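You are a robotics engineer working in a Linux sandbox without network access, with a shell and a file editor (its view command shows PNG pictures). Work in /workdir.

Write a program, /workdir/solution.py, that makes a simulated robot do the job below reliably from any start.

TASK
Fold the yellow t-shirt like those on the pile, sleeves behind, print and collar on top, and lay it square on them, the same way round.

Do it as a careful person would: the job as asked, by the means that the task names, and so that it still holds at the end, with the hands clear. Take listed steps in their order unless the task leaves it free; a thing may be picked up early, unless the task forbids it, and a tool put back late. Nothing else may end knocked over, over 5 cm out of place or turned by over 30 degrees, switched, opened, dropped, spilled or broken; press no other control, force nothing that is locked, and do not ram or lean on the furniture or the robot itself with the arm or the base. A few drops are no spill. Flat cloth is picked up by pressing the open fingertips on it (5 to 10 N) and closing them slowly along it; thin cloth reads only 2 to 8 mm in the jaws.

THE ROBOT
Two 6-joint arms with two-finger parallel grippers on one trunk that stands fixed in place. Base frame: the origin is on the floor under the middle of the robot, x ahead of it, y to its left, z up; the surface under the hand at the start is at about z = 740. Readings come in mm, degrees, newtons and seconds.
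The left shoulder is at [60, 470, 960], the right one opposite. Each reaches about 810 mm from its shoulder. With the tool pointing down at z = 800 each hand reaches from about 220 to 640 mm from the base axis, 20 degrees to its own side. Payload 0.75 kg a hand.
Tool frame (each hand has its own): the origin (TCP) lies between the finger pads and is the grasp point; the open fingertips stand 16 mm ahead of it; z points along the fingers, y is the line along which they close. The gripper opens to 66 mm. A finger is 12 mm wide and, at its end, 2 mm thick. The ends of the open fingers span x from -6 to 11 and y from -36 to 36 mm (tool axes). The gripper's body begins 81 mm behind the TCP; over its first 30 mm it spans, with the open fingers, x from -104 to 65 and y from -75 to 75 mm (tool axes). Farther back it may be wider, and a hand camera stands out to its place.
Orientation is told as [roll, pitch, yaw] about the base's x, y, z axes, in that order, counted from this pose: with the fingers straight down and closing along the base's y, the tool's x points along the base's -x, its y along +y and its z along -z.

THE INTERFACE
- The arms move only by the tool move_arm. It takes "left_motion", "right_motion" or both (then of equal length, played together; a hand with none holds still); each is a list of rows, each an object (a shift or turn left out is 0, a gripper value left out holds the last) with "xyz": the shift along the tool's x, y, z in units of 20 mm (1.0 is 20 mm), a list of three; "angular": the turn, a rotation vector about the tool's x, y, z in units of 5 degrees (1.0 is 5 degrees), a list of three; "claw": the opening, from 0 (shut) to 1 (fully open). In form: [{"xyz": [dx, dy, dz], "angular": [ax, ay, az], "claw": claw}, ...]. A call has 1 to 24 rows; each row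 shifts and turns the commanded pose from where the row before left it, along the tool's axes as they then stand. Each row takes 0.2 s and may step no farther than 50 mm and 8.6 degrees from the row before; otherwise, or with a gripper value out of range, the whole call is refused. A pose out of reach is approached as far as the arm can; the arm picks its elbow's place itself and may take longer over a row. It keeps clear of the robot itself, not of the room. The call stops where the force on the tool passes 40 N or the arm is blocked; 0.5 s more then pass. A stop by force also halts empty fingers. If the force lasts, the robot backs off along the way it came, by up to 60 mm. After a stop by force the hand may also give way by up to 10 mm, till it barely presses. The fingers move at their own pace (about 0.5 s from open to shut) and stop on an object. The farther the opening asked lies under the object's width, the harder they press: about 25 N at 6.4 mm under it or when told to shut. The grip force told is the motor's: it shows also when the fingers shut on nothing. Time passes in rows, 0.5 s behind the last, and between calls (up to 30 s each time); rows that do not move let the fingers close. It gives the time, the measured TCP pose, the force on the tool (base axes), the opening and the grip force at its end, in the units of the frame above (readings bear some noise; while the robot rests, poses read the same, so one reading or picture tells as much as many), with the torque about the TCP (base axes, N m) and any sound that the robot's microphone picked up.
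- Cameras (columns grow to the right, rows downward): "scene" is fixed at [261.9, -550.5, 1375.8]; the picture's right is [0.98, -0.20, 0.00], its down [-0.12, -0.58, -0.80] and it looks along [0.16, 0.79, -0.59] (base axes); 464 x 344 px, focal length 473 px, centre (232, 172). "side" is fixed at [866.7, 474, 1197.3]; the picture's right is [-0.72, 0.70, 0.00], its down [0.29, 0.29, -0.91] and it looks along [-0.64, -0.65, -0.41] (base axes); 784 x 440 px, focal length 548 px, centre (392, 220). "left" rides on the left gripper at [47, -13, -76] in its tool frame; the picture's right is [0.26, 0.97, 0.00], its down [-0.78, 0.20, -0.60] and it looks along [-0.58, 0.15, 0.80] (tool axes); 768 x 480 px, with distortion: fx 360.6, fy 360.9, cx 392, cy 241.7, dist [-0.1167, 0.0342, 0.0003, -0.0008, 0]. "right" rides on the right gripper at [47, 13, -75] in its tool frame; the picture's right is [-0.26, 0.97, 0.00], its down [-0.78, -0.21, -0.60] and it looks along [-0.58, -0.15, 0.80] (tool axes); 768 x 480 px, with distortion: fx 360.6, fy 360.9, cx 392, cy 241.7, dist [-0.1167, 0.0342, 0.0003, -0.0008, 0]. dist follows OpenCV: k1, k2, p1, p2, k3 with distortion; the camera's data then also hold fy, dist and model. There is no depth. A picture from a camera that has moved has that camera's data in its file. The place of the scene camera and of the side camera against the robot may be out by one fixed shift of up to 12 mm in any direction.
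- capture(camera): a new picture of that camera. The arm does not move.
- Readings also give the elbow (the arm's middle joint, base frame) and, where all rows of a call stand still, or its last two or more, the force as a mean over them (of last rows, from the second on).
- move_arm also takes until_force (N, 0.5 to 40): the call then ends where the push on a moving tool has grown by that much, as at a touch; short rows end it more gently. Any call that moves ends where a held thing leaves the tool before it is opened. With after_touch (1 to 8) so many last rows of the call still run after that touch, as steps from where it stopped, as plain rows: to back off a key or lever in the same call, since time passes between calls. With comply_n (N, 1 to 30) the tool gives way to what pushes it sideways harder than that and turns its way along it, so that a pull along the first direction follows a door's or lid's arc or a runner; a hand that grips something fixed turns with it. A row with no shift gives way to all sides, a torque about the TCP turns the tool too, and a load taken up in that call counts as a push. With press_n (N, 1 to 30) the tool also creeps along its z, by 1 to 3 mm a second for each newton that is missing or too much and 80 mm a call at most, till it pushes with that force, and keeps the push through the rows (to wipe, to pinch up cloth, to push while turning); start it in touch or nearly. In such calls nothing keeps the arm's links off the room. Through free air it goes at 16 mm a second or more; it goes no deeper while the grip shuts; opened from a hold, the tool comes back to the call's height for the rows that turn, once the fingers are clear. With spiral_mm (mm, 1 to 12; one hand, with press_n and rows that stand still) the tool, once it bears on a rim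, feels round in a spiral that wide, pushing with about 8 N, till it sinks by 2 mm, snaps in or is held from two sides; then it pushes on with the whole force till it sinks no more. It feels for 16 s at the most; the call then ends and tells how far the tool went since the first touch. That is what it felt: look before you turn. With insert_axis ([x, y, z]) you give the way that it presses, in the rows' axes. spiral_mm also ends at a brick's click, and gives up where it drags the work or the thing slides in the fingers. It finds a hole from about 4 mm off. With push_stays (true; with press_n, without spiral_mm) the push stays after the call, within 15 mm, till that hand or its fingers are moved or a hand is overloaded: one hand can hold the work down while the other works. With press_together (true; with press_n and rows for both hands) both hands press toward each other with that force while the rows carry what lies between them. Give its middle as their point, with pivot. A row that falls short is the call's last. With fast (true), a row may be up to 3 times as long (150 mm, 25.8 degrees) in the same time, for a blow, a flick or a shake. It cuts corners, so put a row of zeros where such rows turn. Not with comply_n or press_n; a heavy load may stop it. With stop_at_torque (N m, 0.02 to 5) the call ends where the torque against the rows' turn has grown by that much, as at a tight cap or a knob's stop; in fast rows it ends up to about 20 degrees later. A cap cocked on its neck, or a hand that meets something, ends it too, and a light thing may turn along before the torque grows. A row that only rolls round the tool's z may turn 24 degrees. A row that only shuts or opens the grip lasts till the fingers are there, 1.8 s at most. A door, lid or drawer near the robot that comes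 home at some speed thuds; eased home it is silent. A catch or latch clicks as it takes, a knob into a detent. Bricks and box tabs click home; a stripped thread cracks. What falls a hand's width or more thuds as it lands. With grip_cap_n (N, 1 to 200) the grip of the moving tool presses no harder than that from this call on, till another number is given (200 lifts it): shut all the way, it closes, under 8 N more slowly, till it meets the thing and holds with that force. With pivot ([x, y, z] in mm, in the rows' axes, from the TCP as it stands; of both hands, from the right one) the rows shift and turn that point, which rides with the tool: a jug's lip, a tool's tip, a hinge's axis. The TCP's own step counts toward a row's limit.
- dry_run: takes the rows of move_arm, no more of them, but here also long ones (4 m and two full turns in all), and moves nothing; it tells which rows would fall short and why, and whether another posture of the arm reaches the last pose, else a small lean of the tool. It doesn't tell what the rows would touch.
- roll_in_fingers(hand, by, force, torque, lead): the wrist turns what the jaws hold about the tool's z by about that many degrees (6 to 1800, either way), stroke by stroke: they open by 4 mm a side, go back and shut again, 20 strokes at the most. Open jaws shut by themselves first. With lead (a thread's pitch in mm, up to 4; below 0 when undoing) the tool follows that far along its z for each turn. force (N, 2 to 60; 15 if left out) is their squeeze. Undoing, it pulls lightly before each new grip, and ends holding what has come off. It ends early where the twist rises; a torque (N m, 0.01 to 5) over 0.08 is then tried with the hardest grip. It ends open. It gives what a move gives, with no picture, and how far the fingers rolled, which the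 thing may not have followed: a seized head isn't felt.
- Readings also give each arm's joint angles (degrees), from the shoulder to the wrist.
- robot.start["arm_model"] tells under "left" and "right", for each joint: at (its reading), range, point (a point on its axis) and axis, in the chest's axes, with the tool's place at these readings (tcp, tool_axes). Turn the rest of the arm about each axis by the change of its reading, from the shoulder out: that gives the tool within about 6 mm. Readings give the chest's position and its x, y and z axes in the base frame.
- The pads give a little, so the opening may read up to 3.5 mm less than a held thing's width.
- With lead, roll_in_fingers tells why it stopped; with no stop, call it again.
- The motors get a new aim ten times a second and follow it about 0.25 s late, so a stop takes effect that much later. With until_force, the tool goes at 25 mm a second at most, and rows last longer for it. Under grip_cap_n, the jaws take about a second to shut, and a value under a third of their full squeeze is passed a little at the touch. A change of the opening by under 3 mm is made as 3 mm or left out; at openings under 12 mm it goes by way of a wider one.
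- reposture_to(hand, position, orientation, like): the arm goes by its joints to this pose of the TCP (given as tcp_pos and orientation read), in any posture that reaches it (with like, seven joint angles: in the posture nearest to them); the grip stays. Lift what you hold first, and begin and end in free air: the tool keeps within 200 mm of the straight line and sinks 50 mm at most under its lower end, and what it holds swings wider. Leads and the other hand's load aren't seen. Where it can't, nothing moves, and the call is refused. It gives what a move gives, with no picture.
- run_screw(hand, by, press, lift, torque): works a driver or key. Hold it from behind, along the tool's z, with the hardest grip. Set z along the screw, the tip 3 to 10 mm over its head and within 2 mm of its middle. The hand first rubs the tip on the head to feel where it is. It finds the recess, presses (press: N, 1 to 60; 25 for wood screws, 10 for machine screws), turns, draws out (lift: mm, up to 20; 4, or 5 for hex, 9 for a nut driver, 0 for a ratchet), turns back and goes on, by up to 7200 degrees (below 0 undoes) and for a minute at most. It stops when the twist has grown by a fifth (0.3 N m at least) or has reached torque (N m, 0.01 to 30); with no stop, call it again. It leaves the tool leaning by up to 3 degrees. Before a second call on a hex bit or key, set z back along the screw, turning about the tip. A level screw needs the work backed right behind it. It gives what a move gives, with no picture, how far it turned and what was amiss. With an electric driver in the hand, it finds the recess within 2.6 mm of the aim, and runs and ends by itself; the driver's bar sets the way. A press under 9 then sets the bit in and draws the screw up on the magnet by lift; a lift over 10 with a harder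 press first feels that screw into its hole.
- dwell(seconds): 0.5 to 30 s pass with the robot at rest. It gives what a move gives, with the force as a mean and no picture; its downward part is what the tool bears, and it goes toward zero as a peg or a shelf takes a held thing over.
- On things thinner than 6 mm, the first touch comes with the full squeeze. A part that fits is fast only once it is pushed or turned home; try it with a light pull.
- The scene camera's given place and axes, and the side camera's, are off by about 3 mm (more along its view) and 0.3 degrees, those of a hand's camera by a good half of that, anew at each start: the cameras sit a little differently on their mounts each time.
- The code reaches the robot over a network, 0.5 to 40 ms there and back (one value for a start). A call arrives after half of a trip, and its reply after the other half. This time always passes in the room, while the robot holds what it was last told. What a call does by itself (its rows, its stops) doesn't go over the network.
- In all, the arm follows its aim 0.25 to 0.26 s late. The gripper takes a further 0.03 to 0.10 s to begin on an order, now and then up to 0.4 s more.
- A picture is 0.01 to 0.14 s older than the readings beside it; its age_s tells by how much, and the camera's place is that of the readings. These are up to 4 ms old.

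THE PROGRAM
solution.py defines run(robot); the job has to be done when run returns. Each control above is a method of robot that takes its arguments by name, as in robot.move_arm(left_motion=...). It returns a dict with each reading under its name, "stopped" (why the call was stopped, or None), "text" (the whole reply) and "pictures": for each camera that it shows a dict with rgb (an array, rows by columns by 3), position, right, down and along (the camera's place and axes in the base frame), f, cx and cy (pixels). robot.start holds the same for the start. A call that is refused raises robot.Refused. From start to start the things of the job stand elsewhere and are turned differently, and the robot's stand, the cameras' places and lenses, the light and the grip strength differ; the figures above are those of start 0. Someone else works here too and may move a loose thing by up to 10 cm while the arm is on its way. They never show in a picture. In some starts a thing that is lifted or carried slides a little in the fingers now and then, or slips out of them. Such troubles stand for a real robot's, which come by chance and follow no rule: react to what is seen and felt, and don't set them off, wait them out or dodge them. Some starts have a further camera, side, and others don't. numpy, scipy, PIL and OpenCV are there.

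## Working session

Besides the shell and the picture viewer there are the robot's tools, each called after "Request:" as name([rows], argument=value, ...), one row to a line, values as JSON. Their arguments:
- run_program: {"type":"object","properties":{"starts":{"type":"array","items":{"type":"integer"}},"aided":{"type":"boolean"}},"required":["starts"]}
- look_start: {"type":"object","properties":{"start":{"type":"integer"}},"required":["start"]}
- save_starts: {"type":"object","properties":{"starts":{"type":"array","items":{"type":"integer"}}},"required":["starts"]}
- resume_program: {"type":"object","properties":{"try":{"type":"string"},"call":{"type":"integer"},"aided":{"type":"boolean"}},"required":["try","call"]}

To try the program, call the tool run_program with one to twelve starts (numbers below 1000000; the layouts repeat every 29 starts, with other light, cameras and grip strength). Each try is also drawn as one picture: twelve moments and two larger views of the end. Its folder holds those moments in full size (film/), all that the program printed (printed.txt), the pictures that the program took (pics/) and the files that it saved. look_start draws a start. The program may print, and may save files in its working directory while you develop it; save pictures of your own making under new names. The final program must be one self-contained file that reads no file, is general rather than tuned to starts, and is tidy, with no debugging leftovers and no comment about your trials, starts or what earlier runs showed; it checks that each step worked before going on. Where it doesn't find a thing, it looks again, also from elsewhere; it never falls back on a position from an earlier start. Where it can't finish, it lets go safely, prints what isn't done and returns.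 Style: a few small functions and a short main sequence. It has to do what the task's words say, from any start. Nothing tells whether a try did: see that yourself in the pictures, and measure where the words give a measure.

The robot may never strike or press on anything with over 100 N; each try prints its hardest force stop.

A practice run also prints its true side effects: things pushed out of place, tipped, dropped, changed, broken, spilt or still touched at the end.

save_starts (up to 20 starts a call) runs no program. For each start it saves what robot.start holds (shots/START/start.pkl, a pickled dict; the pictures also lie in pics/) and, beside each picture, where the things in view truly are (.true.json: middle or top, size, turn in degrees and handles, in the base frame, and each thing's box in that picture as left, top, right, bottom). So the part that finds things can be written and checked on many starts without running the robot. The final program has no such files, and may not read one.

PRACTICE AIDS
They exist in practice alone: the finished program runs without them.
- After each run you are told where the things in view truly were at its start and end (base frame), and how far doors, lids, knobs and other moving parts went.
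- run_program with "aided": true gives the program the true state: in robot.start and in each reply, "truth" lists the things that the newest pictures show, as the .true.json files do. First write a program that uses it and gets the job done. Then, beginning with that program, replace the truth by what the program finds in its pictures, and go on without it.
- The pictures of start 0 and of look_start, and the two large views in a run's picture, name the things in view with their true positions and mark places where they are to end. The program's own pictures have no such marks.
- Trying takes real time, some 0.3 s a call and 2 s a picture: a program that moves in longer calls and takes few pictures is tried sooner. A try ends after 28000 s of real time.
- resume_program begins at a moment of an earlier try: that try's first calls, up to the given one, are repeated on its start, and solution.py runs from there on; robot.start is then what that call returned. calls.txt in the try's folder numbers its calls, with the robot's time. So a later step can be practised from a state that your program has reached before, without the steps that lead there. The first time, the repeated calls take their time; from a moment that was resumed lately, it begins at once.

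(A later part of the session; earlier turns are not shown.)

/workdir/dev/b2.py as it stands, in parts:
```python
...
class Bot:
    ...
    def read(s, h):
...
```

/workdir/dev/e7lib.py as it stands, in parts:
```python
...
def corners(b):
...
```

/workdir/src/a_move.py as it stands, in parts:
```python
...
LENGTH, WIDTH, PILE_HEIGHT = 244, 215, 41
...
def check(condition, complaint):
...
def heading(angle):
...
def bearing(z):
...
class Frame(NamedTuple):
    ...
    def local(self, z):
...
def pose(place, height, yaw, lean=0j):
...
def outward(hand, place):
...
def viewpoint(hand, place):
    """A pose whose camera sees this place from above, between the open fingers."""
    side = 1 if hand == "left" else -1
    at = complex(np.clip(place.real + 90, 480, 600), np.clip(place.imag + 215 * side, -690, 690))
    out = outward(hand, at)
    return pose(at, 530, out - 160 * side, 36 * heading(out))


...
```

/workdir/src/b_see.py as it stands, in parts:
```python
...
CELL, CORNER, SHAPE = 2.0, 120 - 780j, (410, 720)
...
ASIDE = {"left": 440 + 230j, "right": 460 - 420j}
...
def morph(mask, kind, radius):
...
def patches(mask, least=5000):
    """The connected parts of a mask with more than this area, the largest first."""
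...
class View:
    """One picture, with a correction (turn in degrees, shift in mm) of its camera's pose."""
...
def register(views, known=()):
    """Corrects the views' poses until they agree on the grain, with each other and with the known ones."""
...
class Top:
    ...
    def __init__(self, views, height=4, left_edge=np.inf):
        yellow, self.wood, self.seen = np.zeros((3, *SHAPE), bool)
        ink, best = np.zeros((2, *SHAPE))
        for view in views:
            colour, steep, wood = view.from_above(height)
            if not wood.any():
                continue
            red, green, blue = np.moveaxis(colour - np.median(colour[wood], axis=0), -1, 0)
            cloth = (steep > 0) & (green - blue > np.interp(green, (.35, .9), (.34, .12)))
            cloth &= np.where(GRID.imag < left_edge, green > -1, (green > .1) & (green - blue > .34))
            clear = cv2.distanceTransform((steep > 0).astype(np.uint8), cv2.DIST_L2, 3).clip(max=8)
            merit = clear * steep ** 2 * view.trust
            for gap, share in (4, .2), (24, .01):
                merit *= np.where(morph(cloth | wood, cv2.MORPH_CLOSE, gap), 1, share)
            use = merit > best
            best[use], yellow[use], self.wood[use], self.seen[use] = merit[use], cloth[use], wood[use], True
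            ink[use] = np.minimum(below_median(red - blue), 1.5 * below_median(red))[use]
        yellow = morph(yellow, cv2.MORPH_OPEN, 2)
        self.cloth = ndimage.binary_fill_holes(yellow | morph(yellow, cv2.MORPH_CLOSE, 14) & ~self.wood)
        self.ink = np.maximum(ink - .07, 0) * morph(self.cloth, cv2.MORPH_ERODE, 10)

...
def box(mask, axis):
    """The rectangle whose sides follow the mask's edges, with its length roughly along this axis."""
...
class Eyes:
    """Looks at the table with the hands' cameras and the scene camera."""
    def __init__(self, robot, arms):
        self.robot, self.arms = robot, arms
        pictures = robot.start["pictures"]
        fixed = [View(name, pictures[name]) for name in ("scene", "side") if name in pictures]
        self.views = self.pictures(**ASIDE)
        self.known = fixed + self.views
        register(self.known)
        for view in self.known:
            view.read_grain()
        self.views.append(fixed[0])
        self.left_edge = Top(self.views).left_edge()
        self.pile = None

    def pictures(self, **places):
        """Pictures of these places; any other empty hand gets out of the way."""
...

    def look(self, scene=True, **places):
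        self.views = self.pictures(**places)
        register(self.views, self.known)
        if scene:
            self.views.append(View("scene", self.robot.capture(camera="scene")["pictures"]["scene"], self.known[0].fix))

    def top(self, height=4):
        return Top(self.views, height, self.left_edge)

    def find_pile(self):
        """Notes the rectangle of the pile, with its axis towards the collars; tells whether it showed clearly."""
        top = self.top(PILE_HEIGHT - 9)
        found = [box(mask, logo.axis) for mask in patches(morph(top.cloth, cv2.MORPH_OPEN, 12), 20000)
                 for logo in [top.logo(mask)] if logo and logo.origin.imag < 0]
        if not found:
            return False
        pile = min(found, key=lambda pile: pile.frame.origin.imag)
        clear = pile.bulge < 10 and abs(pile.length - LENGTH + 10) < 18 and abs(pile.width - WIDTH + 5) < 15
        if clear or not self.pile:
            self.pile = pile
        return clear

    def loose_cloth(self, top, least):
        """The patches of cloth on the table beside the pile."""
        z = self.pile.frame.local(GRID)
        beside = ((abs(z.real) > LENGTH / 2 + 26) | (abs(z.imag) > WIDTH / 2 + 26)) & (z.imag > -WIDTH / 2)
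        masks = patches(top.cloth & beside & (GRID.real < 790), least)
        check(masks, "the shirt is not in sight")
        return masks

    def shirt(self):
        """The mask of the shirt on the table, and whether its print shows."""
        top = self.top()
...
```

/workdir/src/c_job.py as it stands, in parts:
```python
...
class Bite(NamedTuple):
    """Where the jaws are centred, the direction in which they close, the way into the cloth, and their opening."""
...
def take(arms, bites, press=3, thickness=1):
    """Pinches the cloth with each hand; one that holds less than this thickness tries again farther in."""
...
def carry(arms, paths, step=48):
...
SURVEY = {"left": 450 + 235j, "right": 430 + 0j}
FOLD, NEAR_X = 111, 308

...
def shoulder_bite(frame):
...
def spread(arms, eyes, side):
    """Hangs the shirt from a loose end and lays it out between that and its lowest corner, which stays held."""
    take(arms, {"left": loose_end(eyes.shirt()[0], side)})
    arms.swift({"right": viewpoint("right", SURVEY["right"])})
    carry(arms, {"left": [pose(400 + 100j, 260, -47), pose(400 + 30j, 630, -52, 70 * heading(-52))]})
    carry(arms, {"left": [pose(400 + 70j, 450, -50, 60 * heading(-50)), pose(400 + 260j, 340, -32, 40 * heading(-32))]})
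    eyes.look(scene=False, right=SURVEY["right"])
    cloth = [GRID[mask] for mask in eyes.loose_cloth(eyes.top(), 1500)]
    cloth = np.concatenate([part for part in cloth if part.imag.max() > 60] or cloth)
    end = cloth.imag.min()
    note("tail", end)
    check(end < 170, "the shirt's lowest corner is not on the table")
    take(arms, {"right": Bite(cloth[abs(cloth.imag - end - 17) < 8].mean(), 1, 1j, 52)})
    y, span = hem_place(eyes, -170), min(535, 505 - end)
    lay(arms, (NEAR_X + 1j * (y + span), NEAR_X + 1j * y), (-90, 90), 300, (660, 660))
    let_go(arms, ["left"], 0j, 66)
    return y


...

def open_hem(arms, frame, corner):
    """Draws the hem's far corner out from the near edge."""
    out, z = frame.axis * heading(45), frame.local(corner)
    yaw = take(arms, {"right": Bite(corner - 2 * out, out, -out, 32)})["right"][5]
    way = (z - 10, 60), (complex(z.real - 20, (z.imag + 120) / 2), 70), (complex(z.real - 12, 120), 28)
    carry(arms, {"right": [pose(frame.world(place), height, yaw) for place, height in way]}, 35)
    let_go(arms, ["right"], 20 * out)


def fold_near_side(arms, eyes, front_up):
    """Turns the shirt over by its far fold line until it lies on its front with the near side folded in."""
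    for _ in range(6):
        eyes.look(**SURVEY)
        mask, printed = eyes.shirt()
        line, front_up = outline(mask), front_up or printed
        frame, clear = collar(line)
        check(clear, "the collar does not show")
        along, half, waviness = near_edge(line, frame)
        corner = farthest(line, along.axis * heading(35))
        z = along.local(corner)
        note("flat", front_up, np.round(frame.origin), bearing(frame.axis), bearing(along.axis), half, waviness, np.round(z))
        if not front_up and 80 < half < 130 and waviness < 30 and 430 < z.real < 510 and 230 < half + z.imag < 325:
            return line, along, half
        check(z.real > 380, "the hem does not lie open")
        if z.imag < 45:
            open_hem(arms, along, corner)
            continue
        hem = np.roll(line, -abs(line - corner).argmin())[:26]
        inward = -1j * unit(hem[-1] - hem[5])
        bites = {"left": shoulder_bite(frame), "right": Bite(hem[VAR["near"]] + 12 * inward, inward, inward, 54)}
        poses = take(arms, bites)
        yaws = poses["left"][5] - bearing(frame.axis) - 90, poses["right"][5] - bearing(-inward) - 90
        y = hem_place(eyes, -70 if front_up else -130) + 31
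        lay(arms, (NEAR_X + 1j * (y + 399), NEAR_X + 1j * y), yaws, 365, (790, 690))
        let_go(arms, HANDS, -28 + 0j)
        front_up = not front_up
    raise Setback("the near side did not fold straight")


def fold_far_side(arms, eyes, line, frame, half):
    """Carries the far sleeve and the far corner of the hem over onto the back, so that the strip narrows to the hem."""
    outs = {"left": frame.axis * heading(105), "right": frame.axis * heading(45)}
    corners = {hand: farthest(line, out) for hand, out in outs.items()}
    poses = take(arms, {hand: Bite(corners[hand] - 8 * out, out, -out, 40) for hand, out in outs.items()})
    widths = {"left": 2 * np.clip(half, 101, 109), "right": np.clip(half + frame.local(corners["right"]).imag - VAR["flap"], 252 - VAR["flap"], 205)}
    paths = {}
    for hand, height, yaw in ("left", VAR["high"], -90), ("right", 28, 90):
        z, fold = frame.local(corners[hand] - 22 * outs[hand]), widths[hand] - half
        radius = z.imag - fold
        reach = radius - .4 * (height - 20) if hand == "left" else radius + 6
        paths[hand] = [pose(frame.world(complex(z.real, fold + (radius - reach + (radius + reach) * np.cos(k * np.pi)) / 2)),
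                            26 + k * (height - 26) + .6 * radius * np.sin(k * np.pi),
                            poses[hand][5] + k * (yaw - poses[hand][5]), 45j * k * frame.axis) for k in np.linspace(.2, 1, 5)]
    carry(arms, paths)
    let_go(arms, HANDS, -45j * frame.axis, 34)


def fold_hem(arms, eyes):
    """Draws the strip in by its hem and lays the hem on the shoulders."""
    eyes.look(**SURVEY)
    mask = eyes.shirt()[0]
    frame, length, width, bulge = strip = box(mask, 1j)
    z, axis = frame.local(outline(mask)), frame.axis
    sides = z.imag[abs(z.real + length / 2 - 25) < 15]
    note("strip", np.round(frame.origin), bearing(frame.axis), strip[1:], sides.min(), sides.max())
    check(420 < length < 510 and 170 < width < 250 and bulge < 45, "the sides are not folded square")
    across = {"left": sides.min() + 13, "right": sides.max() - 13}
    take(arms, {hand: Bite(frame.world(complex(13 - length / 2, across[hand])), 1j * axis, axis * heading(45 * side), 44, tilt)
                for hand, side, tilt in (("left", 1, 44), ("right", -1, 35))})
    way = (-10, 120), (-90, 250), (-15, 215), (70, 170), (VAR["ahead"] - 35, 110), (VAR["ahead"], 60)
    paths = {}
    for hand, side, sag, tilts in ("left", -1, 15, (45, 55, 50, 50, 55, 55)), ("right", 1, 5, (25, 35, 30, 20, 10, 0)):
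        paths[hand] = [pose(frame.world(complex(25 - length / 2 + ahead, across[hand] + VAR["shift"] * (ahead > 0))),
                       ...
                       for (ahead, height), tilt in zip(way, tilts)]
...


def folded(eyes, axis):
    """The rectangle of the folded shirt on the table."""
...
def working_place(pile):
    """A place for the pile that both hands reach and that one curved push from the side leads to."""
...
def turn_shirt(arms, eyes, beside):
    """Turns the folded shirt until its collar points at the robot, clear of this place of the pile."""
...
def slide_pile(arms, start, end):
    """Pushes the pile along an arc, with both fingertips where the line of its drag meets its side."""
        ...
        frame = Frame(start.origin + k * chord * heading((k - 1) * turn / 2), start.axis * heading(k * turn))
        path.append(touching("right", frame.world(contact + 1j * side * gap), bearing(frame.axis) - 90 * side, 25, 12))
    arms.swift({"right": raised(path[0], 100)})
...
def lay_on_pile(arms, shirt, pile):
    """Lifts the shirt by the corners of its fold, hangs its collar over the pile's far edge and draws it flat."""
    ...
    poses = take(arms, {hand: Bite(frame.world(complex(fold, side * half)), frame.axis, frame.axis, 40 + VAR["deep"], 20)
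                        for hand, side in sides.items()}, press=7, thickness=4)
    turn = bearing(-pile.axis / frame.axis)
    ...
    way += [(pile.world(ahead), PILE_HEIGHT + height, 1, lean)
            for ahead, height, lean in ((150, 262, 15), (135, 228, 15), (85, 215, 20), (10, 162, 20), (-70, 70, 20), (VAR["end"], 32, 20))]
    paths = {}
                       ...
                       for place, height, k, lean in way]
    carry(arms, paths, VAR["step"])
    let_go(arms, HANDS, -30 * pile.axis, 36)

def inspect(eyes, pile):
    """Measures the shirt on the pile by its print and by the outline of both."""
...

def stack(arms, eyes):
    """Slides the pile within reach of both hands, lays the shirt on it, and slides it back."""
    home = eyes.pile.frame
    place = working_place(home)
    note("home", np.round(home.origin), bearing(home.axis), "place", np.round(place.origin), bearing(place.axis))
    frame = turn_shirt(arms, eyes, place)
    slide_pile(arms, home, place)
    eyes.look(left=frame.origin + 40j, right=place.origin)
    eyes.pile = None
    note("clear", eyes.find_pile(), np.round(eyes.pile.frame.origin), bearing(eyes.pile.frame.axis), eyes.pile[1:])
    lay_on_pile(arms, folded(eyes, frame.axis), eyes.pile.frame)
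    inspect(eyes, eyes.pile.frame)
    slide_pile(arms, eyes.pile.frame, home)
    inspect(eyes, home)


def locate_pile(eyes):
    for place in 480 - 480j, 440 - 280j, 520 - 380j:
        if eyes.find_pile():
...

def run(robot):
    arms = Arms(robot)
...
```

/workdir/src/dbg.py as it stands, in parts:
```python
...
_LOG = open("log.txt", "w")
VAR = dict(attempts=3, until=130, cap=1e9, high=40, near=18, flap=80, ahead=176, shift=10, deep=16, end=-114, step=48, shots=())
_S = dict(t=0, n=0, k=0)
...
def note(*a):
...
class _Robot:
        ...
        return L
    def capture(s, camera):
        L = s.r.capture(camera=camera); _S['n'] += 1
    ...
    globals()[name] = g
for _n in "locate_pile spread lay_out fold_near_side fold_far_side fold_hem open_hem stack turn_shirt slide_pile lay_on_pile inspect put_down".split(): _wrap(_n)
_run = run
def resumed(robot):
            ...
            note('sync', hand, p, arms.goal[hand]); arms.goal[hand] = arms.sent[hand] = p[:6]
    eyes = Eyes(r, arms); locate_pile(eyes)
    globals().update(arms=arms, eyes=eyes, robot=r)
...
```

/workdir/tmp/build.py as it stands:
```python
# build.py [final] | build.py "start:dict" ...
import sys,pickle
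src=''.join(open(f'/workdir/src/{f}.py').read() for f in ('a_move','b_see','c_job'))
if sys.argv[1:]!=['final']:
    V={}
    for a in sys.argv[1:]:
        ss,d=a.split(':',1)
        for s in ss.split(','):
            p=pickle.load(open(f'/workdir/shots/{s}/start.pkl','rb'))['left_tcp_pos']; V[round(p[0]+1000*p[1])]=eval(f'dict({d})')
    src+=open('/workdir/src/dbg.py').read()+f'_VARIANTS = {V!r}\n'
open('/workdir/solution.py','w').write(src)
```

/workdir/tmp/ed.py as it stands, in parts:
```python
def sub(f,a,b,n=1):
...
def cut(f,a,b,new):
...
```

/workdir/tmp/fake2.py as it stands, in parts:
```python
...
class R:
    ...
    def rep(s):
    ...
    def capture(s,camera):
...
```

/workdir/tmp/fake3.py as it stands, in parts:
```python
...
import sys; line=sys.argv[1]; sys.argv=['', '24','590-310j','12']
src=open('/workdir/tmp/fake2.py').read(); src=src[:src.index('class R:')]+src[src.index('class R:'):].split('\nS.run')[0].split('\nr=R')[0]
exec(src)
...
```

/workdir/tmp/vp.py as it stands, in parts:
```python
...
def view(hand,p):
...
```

```bash
cd /workdir; cp src/c_job.py tmp/c_job_v2.py; cp src/b_see.py tmp/b_see_v2.py; cat tmp/ed.py; cat > tmp/e1.py <<'E'
exec(open('/workdir/tmp/ed.py').read())
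sub(A,"np.clip(place.real + 90, 480, 600)","np.clip(place.real + 90, 480, 560)")
sub(C,'''    carry(arms, {"left": [pose(400 + 100j, 260, -47), pose(400 + 30j, 630, -52, 70 * heading(-52))]})
    carry(arms, {"left": [pose(400 + 70j, 450, -50, 60 * heading(-50)), pose(400 + 260j, 340, -32, 40 * heading(-32))]})
''','''    carry(arms, {"left": [pose(400 + 100j, 260, -47), pose(380 - 20j, 630, -57, 70 * heading(-57))]})
    carry(arms, {"left": [pose(place, height, outward("left", place), lean * heading(outward("left", place)))
                          for place, height, lean in ((380 - 10j, 540, 66), (385 + 100j, 450, 55), (395 + 240j, 360, 42), (400 + VAR["far"] * 1j, 300, 32))]})
''')
sub(C,"min(535, 505 - end)","np.clip(520 - .8 * end, 440, 530)")
sub(C,"FOLD, NEAR_X = 111, 308","FOLD, NEAR_X = 101, 308")
cut(C,"def open_hem","def fold_near_side","")
sub(C,"80 < half < 130 and waviness < 30 and 430 < z.real < 510 and 230 < half + z.imag < 325","75 < half < 122 and waviness < 30 and 430 < z.real < 510 and 205 < half + z.imag < 300")
sub(C,'''        if z.imag < 45:
            open_hem(arms, along, corner)
            continue
''','')
sub(C,'''        bites = {"left": shoulder_bite(frame), "right": Bite(hem[VAR["near"]] + 12 * inward, inward, inward, 54)}
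        poses = take(arms, bites)''','''        inset = int(np.interp(z.imag, (40, 110), (5, VAR["near"])))
        poses = take(arms, {"left": shoulder_bite(frame), "right": Bite(hem[inset] + 12 * inward, inward, inward, 54)})''')
sub(C,'''2 * np.clip(half, 101, 109), "right": np.clip(half + frame.local(corners["right"]).imag - VAR["flap"], 252 - VAR["flap"], 205)}''',
 '''2 * np.clip(half, 94, 103), "right": np.clip(half + frame.local(corners["right"]).imag - 80, 160, 190)}''')
sub(C,"170 < width < 250","165 < width < 240")
sub(C,"(-10, 120), (-90, 250), (-15, 215), (70, 170),","(-10, 120), (-100, VAR['up']), (-15, 230), (80, 180),")
sub(C,"press=7, thickness=4)","press=VAR['press'], thickness=2.4)")
sub(C,'''    paths = {}
    for hand, side in sides.items():
        outs = 1j''','''    paths = {}
    for hand, side in sides.items():
        outs = 1j''')
sub(C,'(VAR["end"], 32, 20))]','(VAR["end"] - (length + 18) / 2, 32, 20))]')
sub(C,'''    carry(arms, paths, VAR["step"])
''','''    carry(arms, {hand: path[:4] for hand, path in paths.items()}, [48, 48, 48, VAR["step"]])
    arms.robot.dwell(seconds=VAR["wait"])
    carry(arms, {hand: path[4:] for hand, path in paths.items()}, 35)
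''')
sub(C,"- 90 * side, 25, 12))","- 90 * side, 25, 4))")
cut(B,"    def look(self","    def top(",'''    def look(self, scene=True, more=False, **places):
        """Takes new pictures, in place of the last ones or in addition to them."""
        views = self.pictures(**places)
        register(views, self.known)
        if scene:
            views.append(View("scene", self.robot.capture(camera="scene")["pictures"]["scene"], self.known[0].fix))
        self.views = views + self.views * more

''')
cut(B,"    def find_pile(self","    def loose_cloth",'''    def find_pile(self):
        """Notes the rectangle of the pile, with its axis towards the collars; tells whether it showed clearly."""
        top = self.top(PILE_HEIGHT - 9)
        found = [(box(mask, logo.axis), mask) for mask in patches(morph(top.cloth, cv2.MORPH_OPEN, 12), 20000)
                 for logo in [top.logo(mask)] if logo and logo.origin.imag < 0]
        if not found:
            return False
        self.pile, mask = min(found, key=lambda pair: pair[0].frame.origin.imag)
        whole = top.close[morph(mask, cv2.MORPH_DILATE, 8)].all()
        return whole and self.pile.bulge < 10 and abs(self.pile.length - LENGTH + 10) < 15 and abs(self.pile.width - WIDTH + 5) < 13

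    def locate_pile(self):
        """Looks at the pile, from more sides if it does not show clearly."""
        for shift in 0, -80 + 80j, -120j, 80 + 150j:
            self.look(scene=False, more=shift != 0, right=shift + (self.pile.frame.origin if self.pile else ASIDE["right"]))
            clear = self.find_pile()
            note("clear", clear, *(np.round(self.pile.frame.origin), bearing(self.pile.frame.axis), self.pile[1:]) if self.pile else ())
            if clear:
                break
        check(self.pile, "the pile is not in sight")
        return self.pile.frame

''')
sub(B,"yellow, self.wood, self.seen = np.zeros((3, *SHAPE), bool)","yellow, self.wood, self.seen, self.close = np.zeros((4, *SHAPE), bool)")
sub(B,"            use = merit > best\n","            self.close |= (steep > 0) & (view.trust == 1)\n            use = merit > best\n")
cut(C,"def stack(","def run(",'''def stack(arms, eyes):
    """Slides the pile within reach of both hands, lays the shirt on it, and slides it back."""
    frame = turn_shirt(arms, eyes, working_place(eyes.locate_pile()))
    home = eyes.locate_pile()
    place = working_place(home)
    note("home", np.round(home.origin), bearing(home.axis), "place", np.round(place.origin), bearing(place.axis))
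    slide_pile(arms, home, place)
    eyes.pile = eyes.pile._replace(frame=place)
    place = eyes.locate_pile()
    eyes.look(left=frame.origin + 40j)
    lay_on_pile(arms, folded(eyes, frame.axis), place)
    inspect(eyes, place)
    slide_pile(arms, place, home)
    inspect(eyes, home)


''')
sub(C,"                locate_pile(eyes)\n","                eyes.find_pile() or eyes.locate_pile()\n                eyes.look(more=True, left=ASIDE['left']) if len(eyes.views) != 3 else 0\n")
sub(D,"flap=80, ahead=176, shift=10, deep=16, end=-114, step=48,","far=370, up=275, ahead=196, shift=10, deep=12, press=4, end=8, step=36, wait=1.5,")
sub(D,"locate_pile spread lay_out fold_near_side fold_far_side fold_hem open_hem stack","spread lay_out fold_near_side fold_far_side fold_hem stack")
sub(D,"eyes = Eyes(r, arms); locate_pile(eyes)","eyes = Eyes(r, arms); eyes.find_pile() or eyes.locate_pile()")
sub(D,"    def capture(s, camera):","    def dwell(s, **k): _S['n'] += 1; return s.r.dwell(**k)\n    def capture(s, camera):")
E
python3 tmp/e1.py; sed -n '/^def run/,$p' src/c_job.py; grep -n "def \|class " tmp/fake2.py
```

```text
def sub(f,a,b,n=1):
    s=open(f).read(); assert s.count(a)>=1,(f,a); open(f,'w').write(s.replace(a,b) if n==0 else s.replace(a,b,n))
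def cut(f,a,b,new):
    s=open(f).read(); i=s.index(a); j=s.index(b,i) if b else len(s); open(f,'w').write(s[:i]+new+s[j:])
A,B,C,D=(f'/workdir/src/{n}.py' for n in ('a_move','b_see','c_job','dbg'))
def run(robot):
    arms = Arms(robot)
    eyes = Eyes(robot, arms)
    for attempt in range(VAR["attempts"]):
        try:
            if attempt:
                eyes.look(**SURVEY)
            else:
                eyes.find_pile() or eyes.locate_pile()
                eyes.look(more=True, left=ASIDE['left']) if len(eyes.views) != 3 else 0
            front_up = lay_out(arms, eyes, 1 if attempt else -1)
            fold_far_side(arms, eyes, *fold_near_side(arms, eyes, front_up))
            fold_hem(arms, eyes)
            stack(arms, eyes)
            print("The shirt lies folded on the pile.")
            return
        except Setback as setback:
            print("Setback:", setback)
            put_down(arms)
    print("Not done: the shirt is not folded on the pile.")
11:def layer(cut,src=None,dst=None):
18:def nudge(arms,hand,place,shift,turn,top=0):
22:def slide(arms,a,b):
26:def world():
35:def render(p):
44:class R:
46:    def __init__(s):
51:    def rep(s):
56:    def move_arm(s,fast=False,**k):
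75:    def capture(s,camera):
```

```bash
cd /workdir; cat > tmp/e2.py <<'E'
exec(open('/workdir/tmp/ed.py').read())
cut(C,"            if attempt:\n","            front_up =","            eyes.locate_pile()\n            eyes.look(**SURVEY)\n")
sub(B,"        self.pile = None\n","        self.pile = None\n        self.find_pile()\n")
sub(D,"eyes.find_pile() or eyes.locate_pile()","eyes.locate_pile()")
sub('/workdir/tmp/fake2.py',"    def capture(s,camera):","    def dwell(s,**k): return s.rep()\n    def capture(s,camera):")
E
python3 tmp/e2.py; python3 tmp/build.py; time python3 tmp/fake2.py 24 583-320j 12 | tail -3; grep '!!\|CRASH\|SETB\|clear\|Error' tmp/f/log.txt | cut -c1-200; cat tmp/fake2.py
```

```text
The shirt lies folded on the pile.
3s #5 clear True (584-318j) 12.9 (231.0 205.2 1.9)
115s #85 clear True (584-318j) 13.0 (231.3 205.2 1.9)
128s #98 clear True (584-318j) 13.0 (231.4 205.2 1.9)
136s #103 clear True (484-143j) 17.8 (231.1 205.4 1.7)
import sys,pickle,numpy as np,os,cv2
os.makedirs('/workdir/tmp/f',exist_ok=True); os.chdir('/workdir/tmp/f'); sys.path.insert(0,'/workdir')
from scipy.spatial.transform import Rotation as Rot
import solution as S
C=pickle.load(open('../cuts.pkl','rb')); ST=int(sys.argv[1]); PILE=S.Frame(complex(sys.argv[2]),S.heading(float(sys.argv[3])))
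P0=S.Frame(435-327j,S.heading(13))
CAM={'left':([47,-13,-76],[.26,.97,0],[-.78,.2,-.6],[-.58,.15,.8]),'right':([47,13,-75],[-.26,.97,0],[-.78,-.21,-.6],[-.58,-.15,.8])}
rng=np.random.default_rng(0); n=lambda s:(lambda a:a/a.std())(S.blur(rng.normal(size=S.SHAPE),s))
WOOD=np.dstack([125+5*n(2),98+0*n(2),95+4*n(2)])*(1+.06*n(3))[...,None]
WOOD[(S.GRID.imag>480)|(S.GRID.real<200)]=(120,120,130)
def layer(cut,src=None,dst=None):
    im=np.dstack([cut[0],cut[1]*255]).astype(np.float32)
    if src:
        z=(src.world(dst.local(S.GRID))-S.CORNER)/S.CELL; im=cv2.remap(im,z.imag.astype(np.float32),z.real.astype(np.float32),1)
    return im
DOWN0=S.box(C['down'][1]>0,1j).frame; state=dict(bundle=S.Frame(425+80j,S.heading(88)),n=0)
nd=S.nudge
def nudge(arms,hand,place,shift,turn,top=0):
    nd(arms,hand,place,shift,turn,top); b=state['bundle']; state['bundle']=S.Frame(b.origin+.95*shift,b.axis*S.heading(.8*turn))
S.nudge=nudge
sp=S.slide_pile
def slide(arms,a,b):
    global PILE
    sp(arms,a,b); PILE=b
S.slide_pile=slide
def world():
    st=S._S.get('step'); L=[(0,np.dstack([WOOD,np.full(S.SHAPE,255)]).astype(np.float32)),(38,layer(C['pile'],P0,PILE))]
    if st in(None,'locate_pile'): L.append((4,layer(C[ST,0])))
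    elif st=='spread': L.append((4,layer((np.zeros((*S.SHAPE,3))+(200,160,70),abs(S.GRID.real-420)<(S.GRID.imag-0).clip(max=100)*.4))))
    elif st=='lay_out': L.append((4,layer(C[ST,1])))
    elif st=='fold_near_side': L.append((4,layer(C[ST,2 if R.grips<5 else 3])))
    elif st=='fold_hem': L.append((4,layer(C[ST,4])))
    elif st in('turn_shirt','stack'): L.append((4,layer(C['down'],DOWN0,state['bundle'])))
    return L
def render(p):
    h,w=p['rgb'].shape[:2]; uv=np.stack(np.meshgrid(np.arange(w),np.arange(h)),-1).astype(np.float32)
    K=np.array([[p['f'],0,p['cx']],[0,p.get('fy',p['f']),p['cy']],[0,0,1.]])
    u=cv2.undistortPoints(uv.reshape(-1,1,2),K,np.array(p.get('dist',[0]*5),float)).reshape(h,w,2)
    d=u[...,:1]*p['right']+u[...,1:]*p['down']+p['along']; out=np.zeros((h,w,3))+110
    for z,im in world():
        q=(S.flat(np.array(p['position']))+S.flat(d)*(740+z-p['position'][2])/np.minimum(d[...,2],-.01)-S.CORNER)/S.CELL
        r=cv2.remap(im,q.imag.astype(np.float32),q.real.astype(np.float32),1); a=r[...,3:]/255; out=out*(1-a)+r[...,:3]*a
    return dict(p,rgb=out.clip(0,255).astype(np.uint8))
class R:
    Refused=RuntimeError; grips=0
    def __init__(s):
        s.start=pickle.load(open(f'/workdir/shots/{ST}/start.pkl','rb')); s.t=0; s.w={h:66 for h in S.HANDS}
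        s.p={h:np.array(s.start[h+'_tcp_pos'],float) for h in S.HANDS}
        s.R={h:Rot.from_euler('xyz',s.start[h+'_orientation'],degrees=True).as_matrix()@S.DOWN for h in S.HANDS}
        s.start['pictures']={k:render(v) for k,v in s.start['pictures'].items()}
    def rep(s):
        d=dict(t=round(s.t,1),stopped=None,text='')
        for h in S.HANDS:
            d.update({h+'_tcp_pos':list(s.p[h]),h+'_orientation':list(Rot.from_matrix(s.R[h]@S.DOWN).as_euler('xyz',degrees=True)),h+'_force':0,h+'_gripper_width':s.w[h] or 4,h+'_gripper_force':0 if s.w[h] else 25})
        return d
    def move_arm(s,fast=False,**k):
        if 'grip_cap_n' in k: R.grips+=1; s.t+=1
        N=[len(k[h+'_motion']) for h in S.HANDS if h+'_motion' in k]; assert len(set(N))==1 and N[0]<=24
        for i in range(N[0]):
            for h in S.HANDS:
                if h+'_motion' not in k: continue
                r=k[h+'_motion'][i]; x=np.array(r.get('xyz',[0,0,0]))*20;a=np.array(r.get('angular',[0,0,0]))*5
                assert np.linalg.norm(x)<=(150 if fast else 50) and np.linalg.norm(a)<=(25.8 if fast else 8.6),(x,a)
                s.p[h]=s.p[h]+s.R[h]@x; s.R[h]=s.R[h]@Rot.from_rotvec(a,degrees=True).as_matrix()
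                if 'claw' in r: assert 0<=r['claw']<=1; s.w[h]=r['claw']*66
                q=S.Arms.measured(type('B',(),{'reply':s.rep()}),h); sl=S.slack(h,q[:3],q[3:5])[0]
                B=s.p[h]+np.array([[x,y,z] for x in(-104,65) for y in(-75,75) for z in(-81,-111)])@s.R[h].T
                if sl<-4 or abs(q[5]-S.outward(h,S.flat(q)))>170 or ((B[:,0]<178)&(B[:,2]<860)).any() or B[:,2].min()<735: S.note('  !! path',h,q,sl,B.min(0))
                z=PILE.local(S.flat(B)); inside=(abs(z.real)<130)&(abs(z.imag)<115)&(B[:,2]<792)
                if inside.any(): S.note('  !! pile',h,q,B[inside,2].min())
            a,b=[s.p[h]+np.outer([0,-95,-200],s.R[h][:,2]) for h in S.HANDS]
            if np.linalg.norm(a[1:,None]-b[1:],axis=2).min()<175: S.note('  !! close',a[0],b[0],np.linalg.norm(a[1:,None]-b[1:],axis=2).min())
        s.t+=.5+.2*N[0]
        return s.rep()
    def dwell(s,**k): return s.rep()
    def capture(s,camera):
        p=s.start['pictures'][camera]
        if camera in CAM:
            o,r,d,a=[s.R[camera]@np.array(x,float) for x in CAM[camera]]; U,_,W=np.linalg.svd([r,d,a]); r,d,a=U@W; p=dict(p,position=s.p[camera]+o,right=r,down=d,along=a)
        return dict(s.rep(),pictures={camera:render(p)})
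S.run(R())
real	0m29.978s
user	0m30.925s
sys	0m0.841s
```

Request:
run_program(starts=[0,5,6,7,8,9,10,11,12,18,22,28], aided=true)

```text
start 0: the program ran to its end; ended at 102 s after 65 calls; force stops 0; side effects: none; picture: runs/048_start0/film.png
truly, at the start (base frame, mm): yellow t-shirt middle [474.0, 209.0, 777.0], its own corners (two of the hem, then the upper outer ends) [[443.0, 243.0, 741.0], [484.0, 215.0, 742.0], [469.0, 103.0, 741.0], [457.0, 170.0, 741.0]], the middle of its top edge [473.0, 175.0, 801.0], 16% lying open
truly, at the end (base frame, mm): yellow t-shirt middle [425.0, 164.0, 773.0], its own corners (two of the hem, then the upper outer ends) [[476.0, 63.0, 742.0], [381.0, 116.0, 741.0], [355.0, 141.0, 741.0], [492.0, 160.0, 741.0]], the middle of its top edge [379.0, 169.0, 769.0], 17% lying open
Setback: the cloth slipped out of the fingers
Setback: the shirt is not in sight
Setback: the shirt is not in sight
Not done: the shirt is not folded on the pile.

start 5: the program ran to its end; ended at 183 s after 112 calls; force stops 0; side effects: tee pile was pushed out of place; picture: runs/048_start5/film.png
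truly, at the start (base frame, mm): yellow t-shirt middle [359.0, 240.0, 777.0], its own corners (two of the hem, then the upper outer ends) [[345.0, 285.0, 741.0], [370.0, 241.0, 742.0], [308.0, 147.0, 741.0], [326.0, 212.0, 741.0]], the middle of its top edge [343.0, 211.0, 801.0], 16% lying open; folded yellow t-shirt middle [460.0, -322.0, 771.0], turned -79.0 degrees; folded yellow t-shirt middle [471.0, -310.0, 750.0], turned -82.0 degrees
truly, at the end (base frame, mm): yellow t-shirt middle [399.0, -178.0, 791.0], its own corners (two of the hem, then the upper outer ends) [[521.0, -58.0, 776.0], [530.0, -242.0, 794.0], [451.0, -145.0, 793.0], [453.0, -183.0, 786.0]], the middle of its top edge [502.0, -186.0, 788.0], 30% lying open
Setback: the print does not show on the pile

start 6: the program ran to its end; ended at 186 s after 112 calls; force stops 0; side effects: none; picture: runs/048_start6/film.png
truly, at the start (base frame, mm): yellow t-shirt middle [409.0, 224.0, 777.0], its own corners (two of the hem, then the upper outer ends) [[385.0, 265.0, 741.0], [420.0, 228.0, 742.0], [381.0, 122.0, 741.0], [384.0, 190.0, 741.0]], the middle of its top edge [400.0, 192.0, 801.0], 16% lying open; folded yellow t-shirt middle [537.0, -403.0, 771.0], turned -74.0 degrees
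truly, at the end (base frame, mm): yellow t-shirt middle [487.0, -394.0, 790.0], its own corners (two of the hem, then the upper outer ends) [[609.0, -289.0, 791.0], [639.0, -493.0, 757.0], [502.0, -349.0, 794.0], [515.0, -430.0, 786.0]], the middle of its top edge [589.0, -373.0, 787.0], 32% lying open
The shirt lies folded on the pile.

start 7: the program ran to its end; ended at 155 s after 94 calls; force stops 1, the hardest at 40 N; side effects: tee pile was pushed out of place; picture: runs/048_start7/film.png
truly, at the start (base frame, mm): yellow t-shirt middle [391.0, 174.0, 777.0], its own corners (two of the hem, then the upper outer ends) [[371.0, 217.0, 741.0], [402.0, 177.0, 742.0], [353.0, 75.0, 741.0], [362.0, 142.0, 741.0]], the middle of its top edge [379.0, 143.0, 801.0], 16% lying open; folded yellow t-shirt middle [431.0, -416.0, 771.0], turned -102.0 degrees; folded yellow t-shirt middle [440.0, -419.0, 750.0], turned -105.0 degrees
truly, at the end (base frame, mm): yellow t-shirt middle [401.0, 112.0, 753.0], its own corners (two of the hem, then the upper outer ends) [[310.0, 119.0, 774.0], [295.0, 79.0, 748.0], [391.0, 184.0, 750.0], [390.0, 106.0, 764.0]], the middle of its top edge [297.0, 121.0, 742.0], 24% lying open
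Setback: stopped in row 19 (right hand): the force on the tool passed its limit at 40 N (the readings are from after the stop); the commanded pose is now the measured one

start 8: the program ran to its end; ended at 183 s after 112 calls; force stops 0; side effects: none; picture: runs/048_start8/film.png
truly, at the start (base frame, mm): yellow t-shirt middle [380.0, 260.0, 777.0], its own corners (two of the hem, then the upper outer ends) [[355.0, 300.0, 741.0], [390.0, 264.0, 742.0], [354.0, 157.0, 741.0], [355.0, 225.0, 741.0]], the middle of its top edge [372.0, 227.0, 801.0], 16% lying open; folded yellow t-shirt middle [411.0, -285.0, 771.0], turned -88.0 degrees; folded yellow t-shirt middle [420.0, -280.0, 750.0], turned -90.0 degrees
truly, at the end (base frame, mm): yellow t-shirt middle [394.0, -278.0, 795.0], its own corners (two of the hem, then the upper outer ends) [[538.0, -212.0, 794.0], [509.0, -376.0, 788.0], [447.0, -219.0, 803.0], [403.0, -314.0, 791.0]], the middle of its top edge [508.0, -276.0, 794.0], 27% lying open
The shirt lies folded on the pile.

start 9: the program ran to its end; ended at 405 s after 239 calls; force stops 1, the hardest at 40 N; side effects: none; picture: runs/048_start9/film.png
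truly, at the start (base frame, mm): yellow t-shirt middle [440.0, 193.0, 777.0], its own corners (two of the hem, then the upper outer ends) [[429.0, 239.0, 741.0], [452.0, 194.0, 742.0], [385.0, 103.0, 741.0], [407.0, 168.0, 741.0]], the middle of its top edge [423.0, 165.0, 801.0], 16% lying open; folded yellow t-shirt middle [513.0, -432.0, 771.0], turned -110.0 degrees; folded yellow t-shirt middle [523.0, -430.0, 750.0], turned -113.0 degrees
truly, at the end (base frame, mm): yellow t-shirt middle [479.0, -414.0, 793.0], its own corners (two of the hem, then the upper outer ends) [[623.0, -394.0, 798.0], [528.0, -565.0, 758.0], [558.0, -406.0, 790.0], [487.0, -446.0, 786.0]], the middle of its top edge [576.0, -464.0, 789.0], 28% lying open
Setback: stopped in row 1 (right hand): the force on the tool passed its limit at 40 N (the readings are from after the stop); the commanded pose is now the measured one
The shirt lies folded on the pile.

start 10: the program ran to its end; ended at 294 s after 174 calls; force stops 0; side effects: none; picture: runs/048_start10/film.png
truly, at the start (base frame, mm): yellow t-shirt middle [444.0, 265.0, 777.0], its own corners (two of the hem, then the upper outer ends) [[427.0, 309.0, 741.0], [455.0, 268.0, 742.0], [401.0, 169.0, 741.0], [414.0, 236.0, 741.0]], the middle of its top edge [431.0, 235.0, 801.0], 16% lying open; folded yellow t-shirt middle [405.0, -290.0, 771.0], turned -98.0 degrees; folded yellow t-shirt middle [415.0, -295.0, 750.0], turned -101.0 degrees
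truly, at the end (base frame, mm): yellow t-shirt middle [374.0, -260.0, 792.0], its own corners (two of the hem, then the upper outer ends) [[539.0, -245.0, 792.0], [501.0, -389.0, 794.0], [407.0, -204.0, 806.0], [369.0, -277.0, 786.0]], the middle of its top edge [468.0, -271.0, 788.0], 30% lying open
Setback: the cloth slipped out of the fingers
Setback: the shirt's lowest corner is not on the table
The shirt lies folded on the pile.

start 11: the program ran to its end; ended at 275 s after 160 calls; force stops 0; side effects: none; picture: runs/048_start11/film.png
truly, at the start (base frame, mm): yellow t-shirt middle [463.0, 129.0, 777.0], its own corners (two of the hem, then the upper outer ends) [[454.0, 175.0, 741.0], [474.0, 129.0, 742.0], [403.0, 41.0, 741.0], [428.0, 105.0, 741.0]], the middle of its top edge [444.0, 101.0, 801.0], 16% lying open; folded yellow t-shirt middle [473.0, -420.0, 771.0], turned -104.0 degrees; folded yellow t-shirt middle [483.0, -421.0, 750.0], turned -107.0 degrees
truly, at the end (base frame, mm): yellow t-shirt middle [439.0, -416.0, 791.0], its own corners (two of the hem, then the upper outer ends) [[586.0, -380.0, 785.0], [507.0, -543.0, 765.0], [480.0, -485.0, 795.0], [509.0, -433.0, 789.0]], the middle of its top edge [524.0, -490.0, 789.0], 33% lying open
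Setback: the cloth slipped out of the fingers
The shirt lies folded on the pile.

start 12: the program ran to its end; ended at 131 s after 78 calls; force stops 0; side effects: none; picture: runs/048_start12/film.png
truly, at the start (base frame, mm): yellow t-shirt middle [345.0, 160.0, 777.0], its own corners (two of the hem, then the upper outer ends) [[314.0, 195.0, 741.0], [354.0, 166.0, 742.0], [336.0, 54.0, 741.0], [326.0, 121.0, 741.0]], the middle of its top edge [342.0, 127.0, 801.0], 16% lying open; folded yellow t-shirt middle [402.0, -358.0, 771.0], turned -99.0 degrees; folded yellow t-shirt middle [411.0, -363.0, 750.0], turned -102.0 degrees
truly, at the end (base frame, mm): yellow t-shirt middle [403.0, 54.0, 769.0], its own corners (two of the hem, then the upper outer ends) [[359.0, 3.0, 741.0], [408.0, -37.0, 741.0], [386.0, 70.0, 760.0], [477.0, 88.0, 748.0]], the middle of its top edge [358.0, 145.0, 742.0], 20% lying open
Setback: stopped in row 4 (left hand): the held thing left the tool; the commanded pose is now the measured one

start 18: the program ran to its end; ended at 188 s after 112 calls; force stops 0; side effects: none; picture: runs/048_start18/film.png
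truly, at the start (base frame, mm): yellow t-shirt middle [478.0, 199.0, 777.0], its own corners (two of the hem, then the upper outer ends) [[461.0, 243.0, 741.0], [489.0, 202.0, 742.0], [435.0, 103.0, 741.0], [448.0, 169.0, 741.0]], the middle of its top edge [465.0, 169.0, 801.0], 16% lying open; folded yellow t-shirt middle [463.0, -450.0, 771.0], turned -117.0 degrees; folded yellow t-shirt middle [473.0, -446.0, 750.0], turned -120.0 degrees
truly, at the end (base frame, mm): yellow t-shirt middle [404.0, -412.0, 792.0], its own corners (two of the hem, then the upper outer ends) [[557.0, -436.0, 800.0], [429.0, -551.0, 777.0], [478.0, -421.0, 799.0], [391.0, -456.0, 786.0]], the middle of its top edge [501.0, -481.0, 787.0], 29% lying open
The shirt lies folded on the pile.

start 22: the program ran to its end; ended at 210 s after 122 calls; force stops 0; side effects: none; picture: runs/048_start22/film.png
truly, at the start (base frame, mm): yellow t-shirt middle [419.0, 172.0, 777.0], its own corners (two of the hem, then the upper outer ends) [[391.0, 210.0, 741.0], [429.0, 177.0, 742.0], [403.0, 67.0, 741.0], [398.0, 135.0, 741.0]], the middle of its top edge [414.0, 139.0, 801.0], 16% lying open; folded yellow t-shirt middle [416.0, -482.0, 771.0], turned -60.0 degrees; folded yellow t-shirt middle [422.0, -474.0, 750.0], turned -62.0 degrees
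truly, at the end (base frame, mm): yellow t-shirt middle [393.0, -475.0, 791.0], its own corners (two of the hem, then the upper outer ends) [[430.0, -325.0, 744.0], [554.0, -500.0, 789.0], [411.0, -429.0, 793.0], [436.0, -463.0, 786.0]], the middle of its top edge [504.0, -447.0, 789.0], 30% lying open
The shirt lies folded on the pile.

start 28: the program ran to its end; ended at 189 s after 112 calls; force stops 0; side effects: none; picture: runs/048_start28/film.png
truly, at the start (base frame, mm): yellow t-shirt middle [499.0, 162.0, 777.0], its own corners (two of the hem, then the upper outer ends) [[464.0, 193.0, 741.0], [508.0, 168.0, 742.0], [503.0, 56.0, 741.0], [485.0, 121.0, 741.0]], the middle of its top edge [500.0, 128.0, 801.0], 16% lying open; folded yellow t-shirt middle [549.0, -396.0, 771.0], turned -65.0 degrees; folded yellow t-shirt middle [556.0, -388.0, 750.0], turned -68.0 degrees
truly, at the end (base frame, mm): yellow t-shirt middle [515.0, -399.0, 790.0], its own corners (two of the hem, then the upper outer ends) [[599.0, -260.0, 791.0], [641.0, -510.0, 744.0], [583.0, -342.0, 789.0], [568.0, -406.0, 786.0]], the middle of its top edge [619.0, -339.0, 788.0], 31% lying open
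The shirt lies folded on the pile.
```

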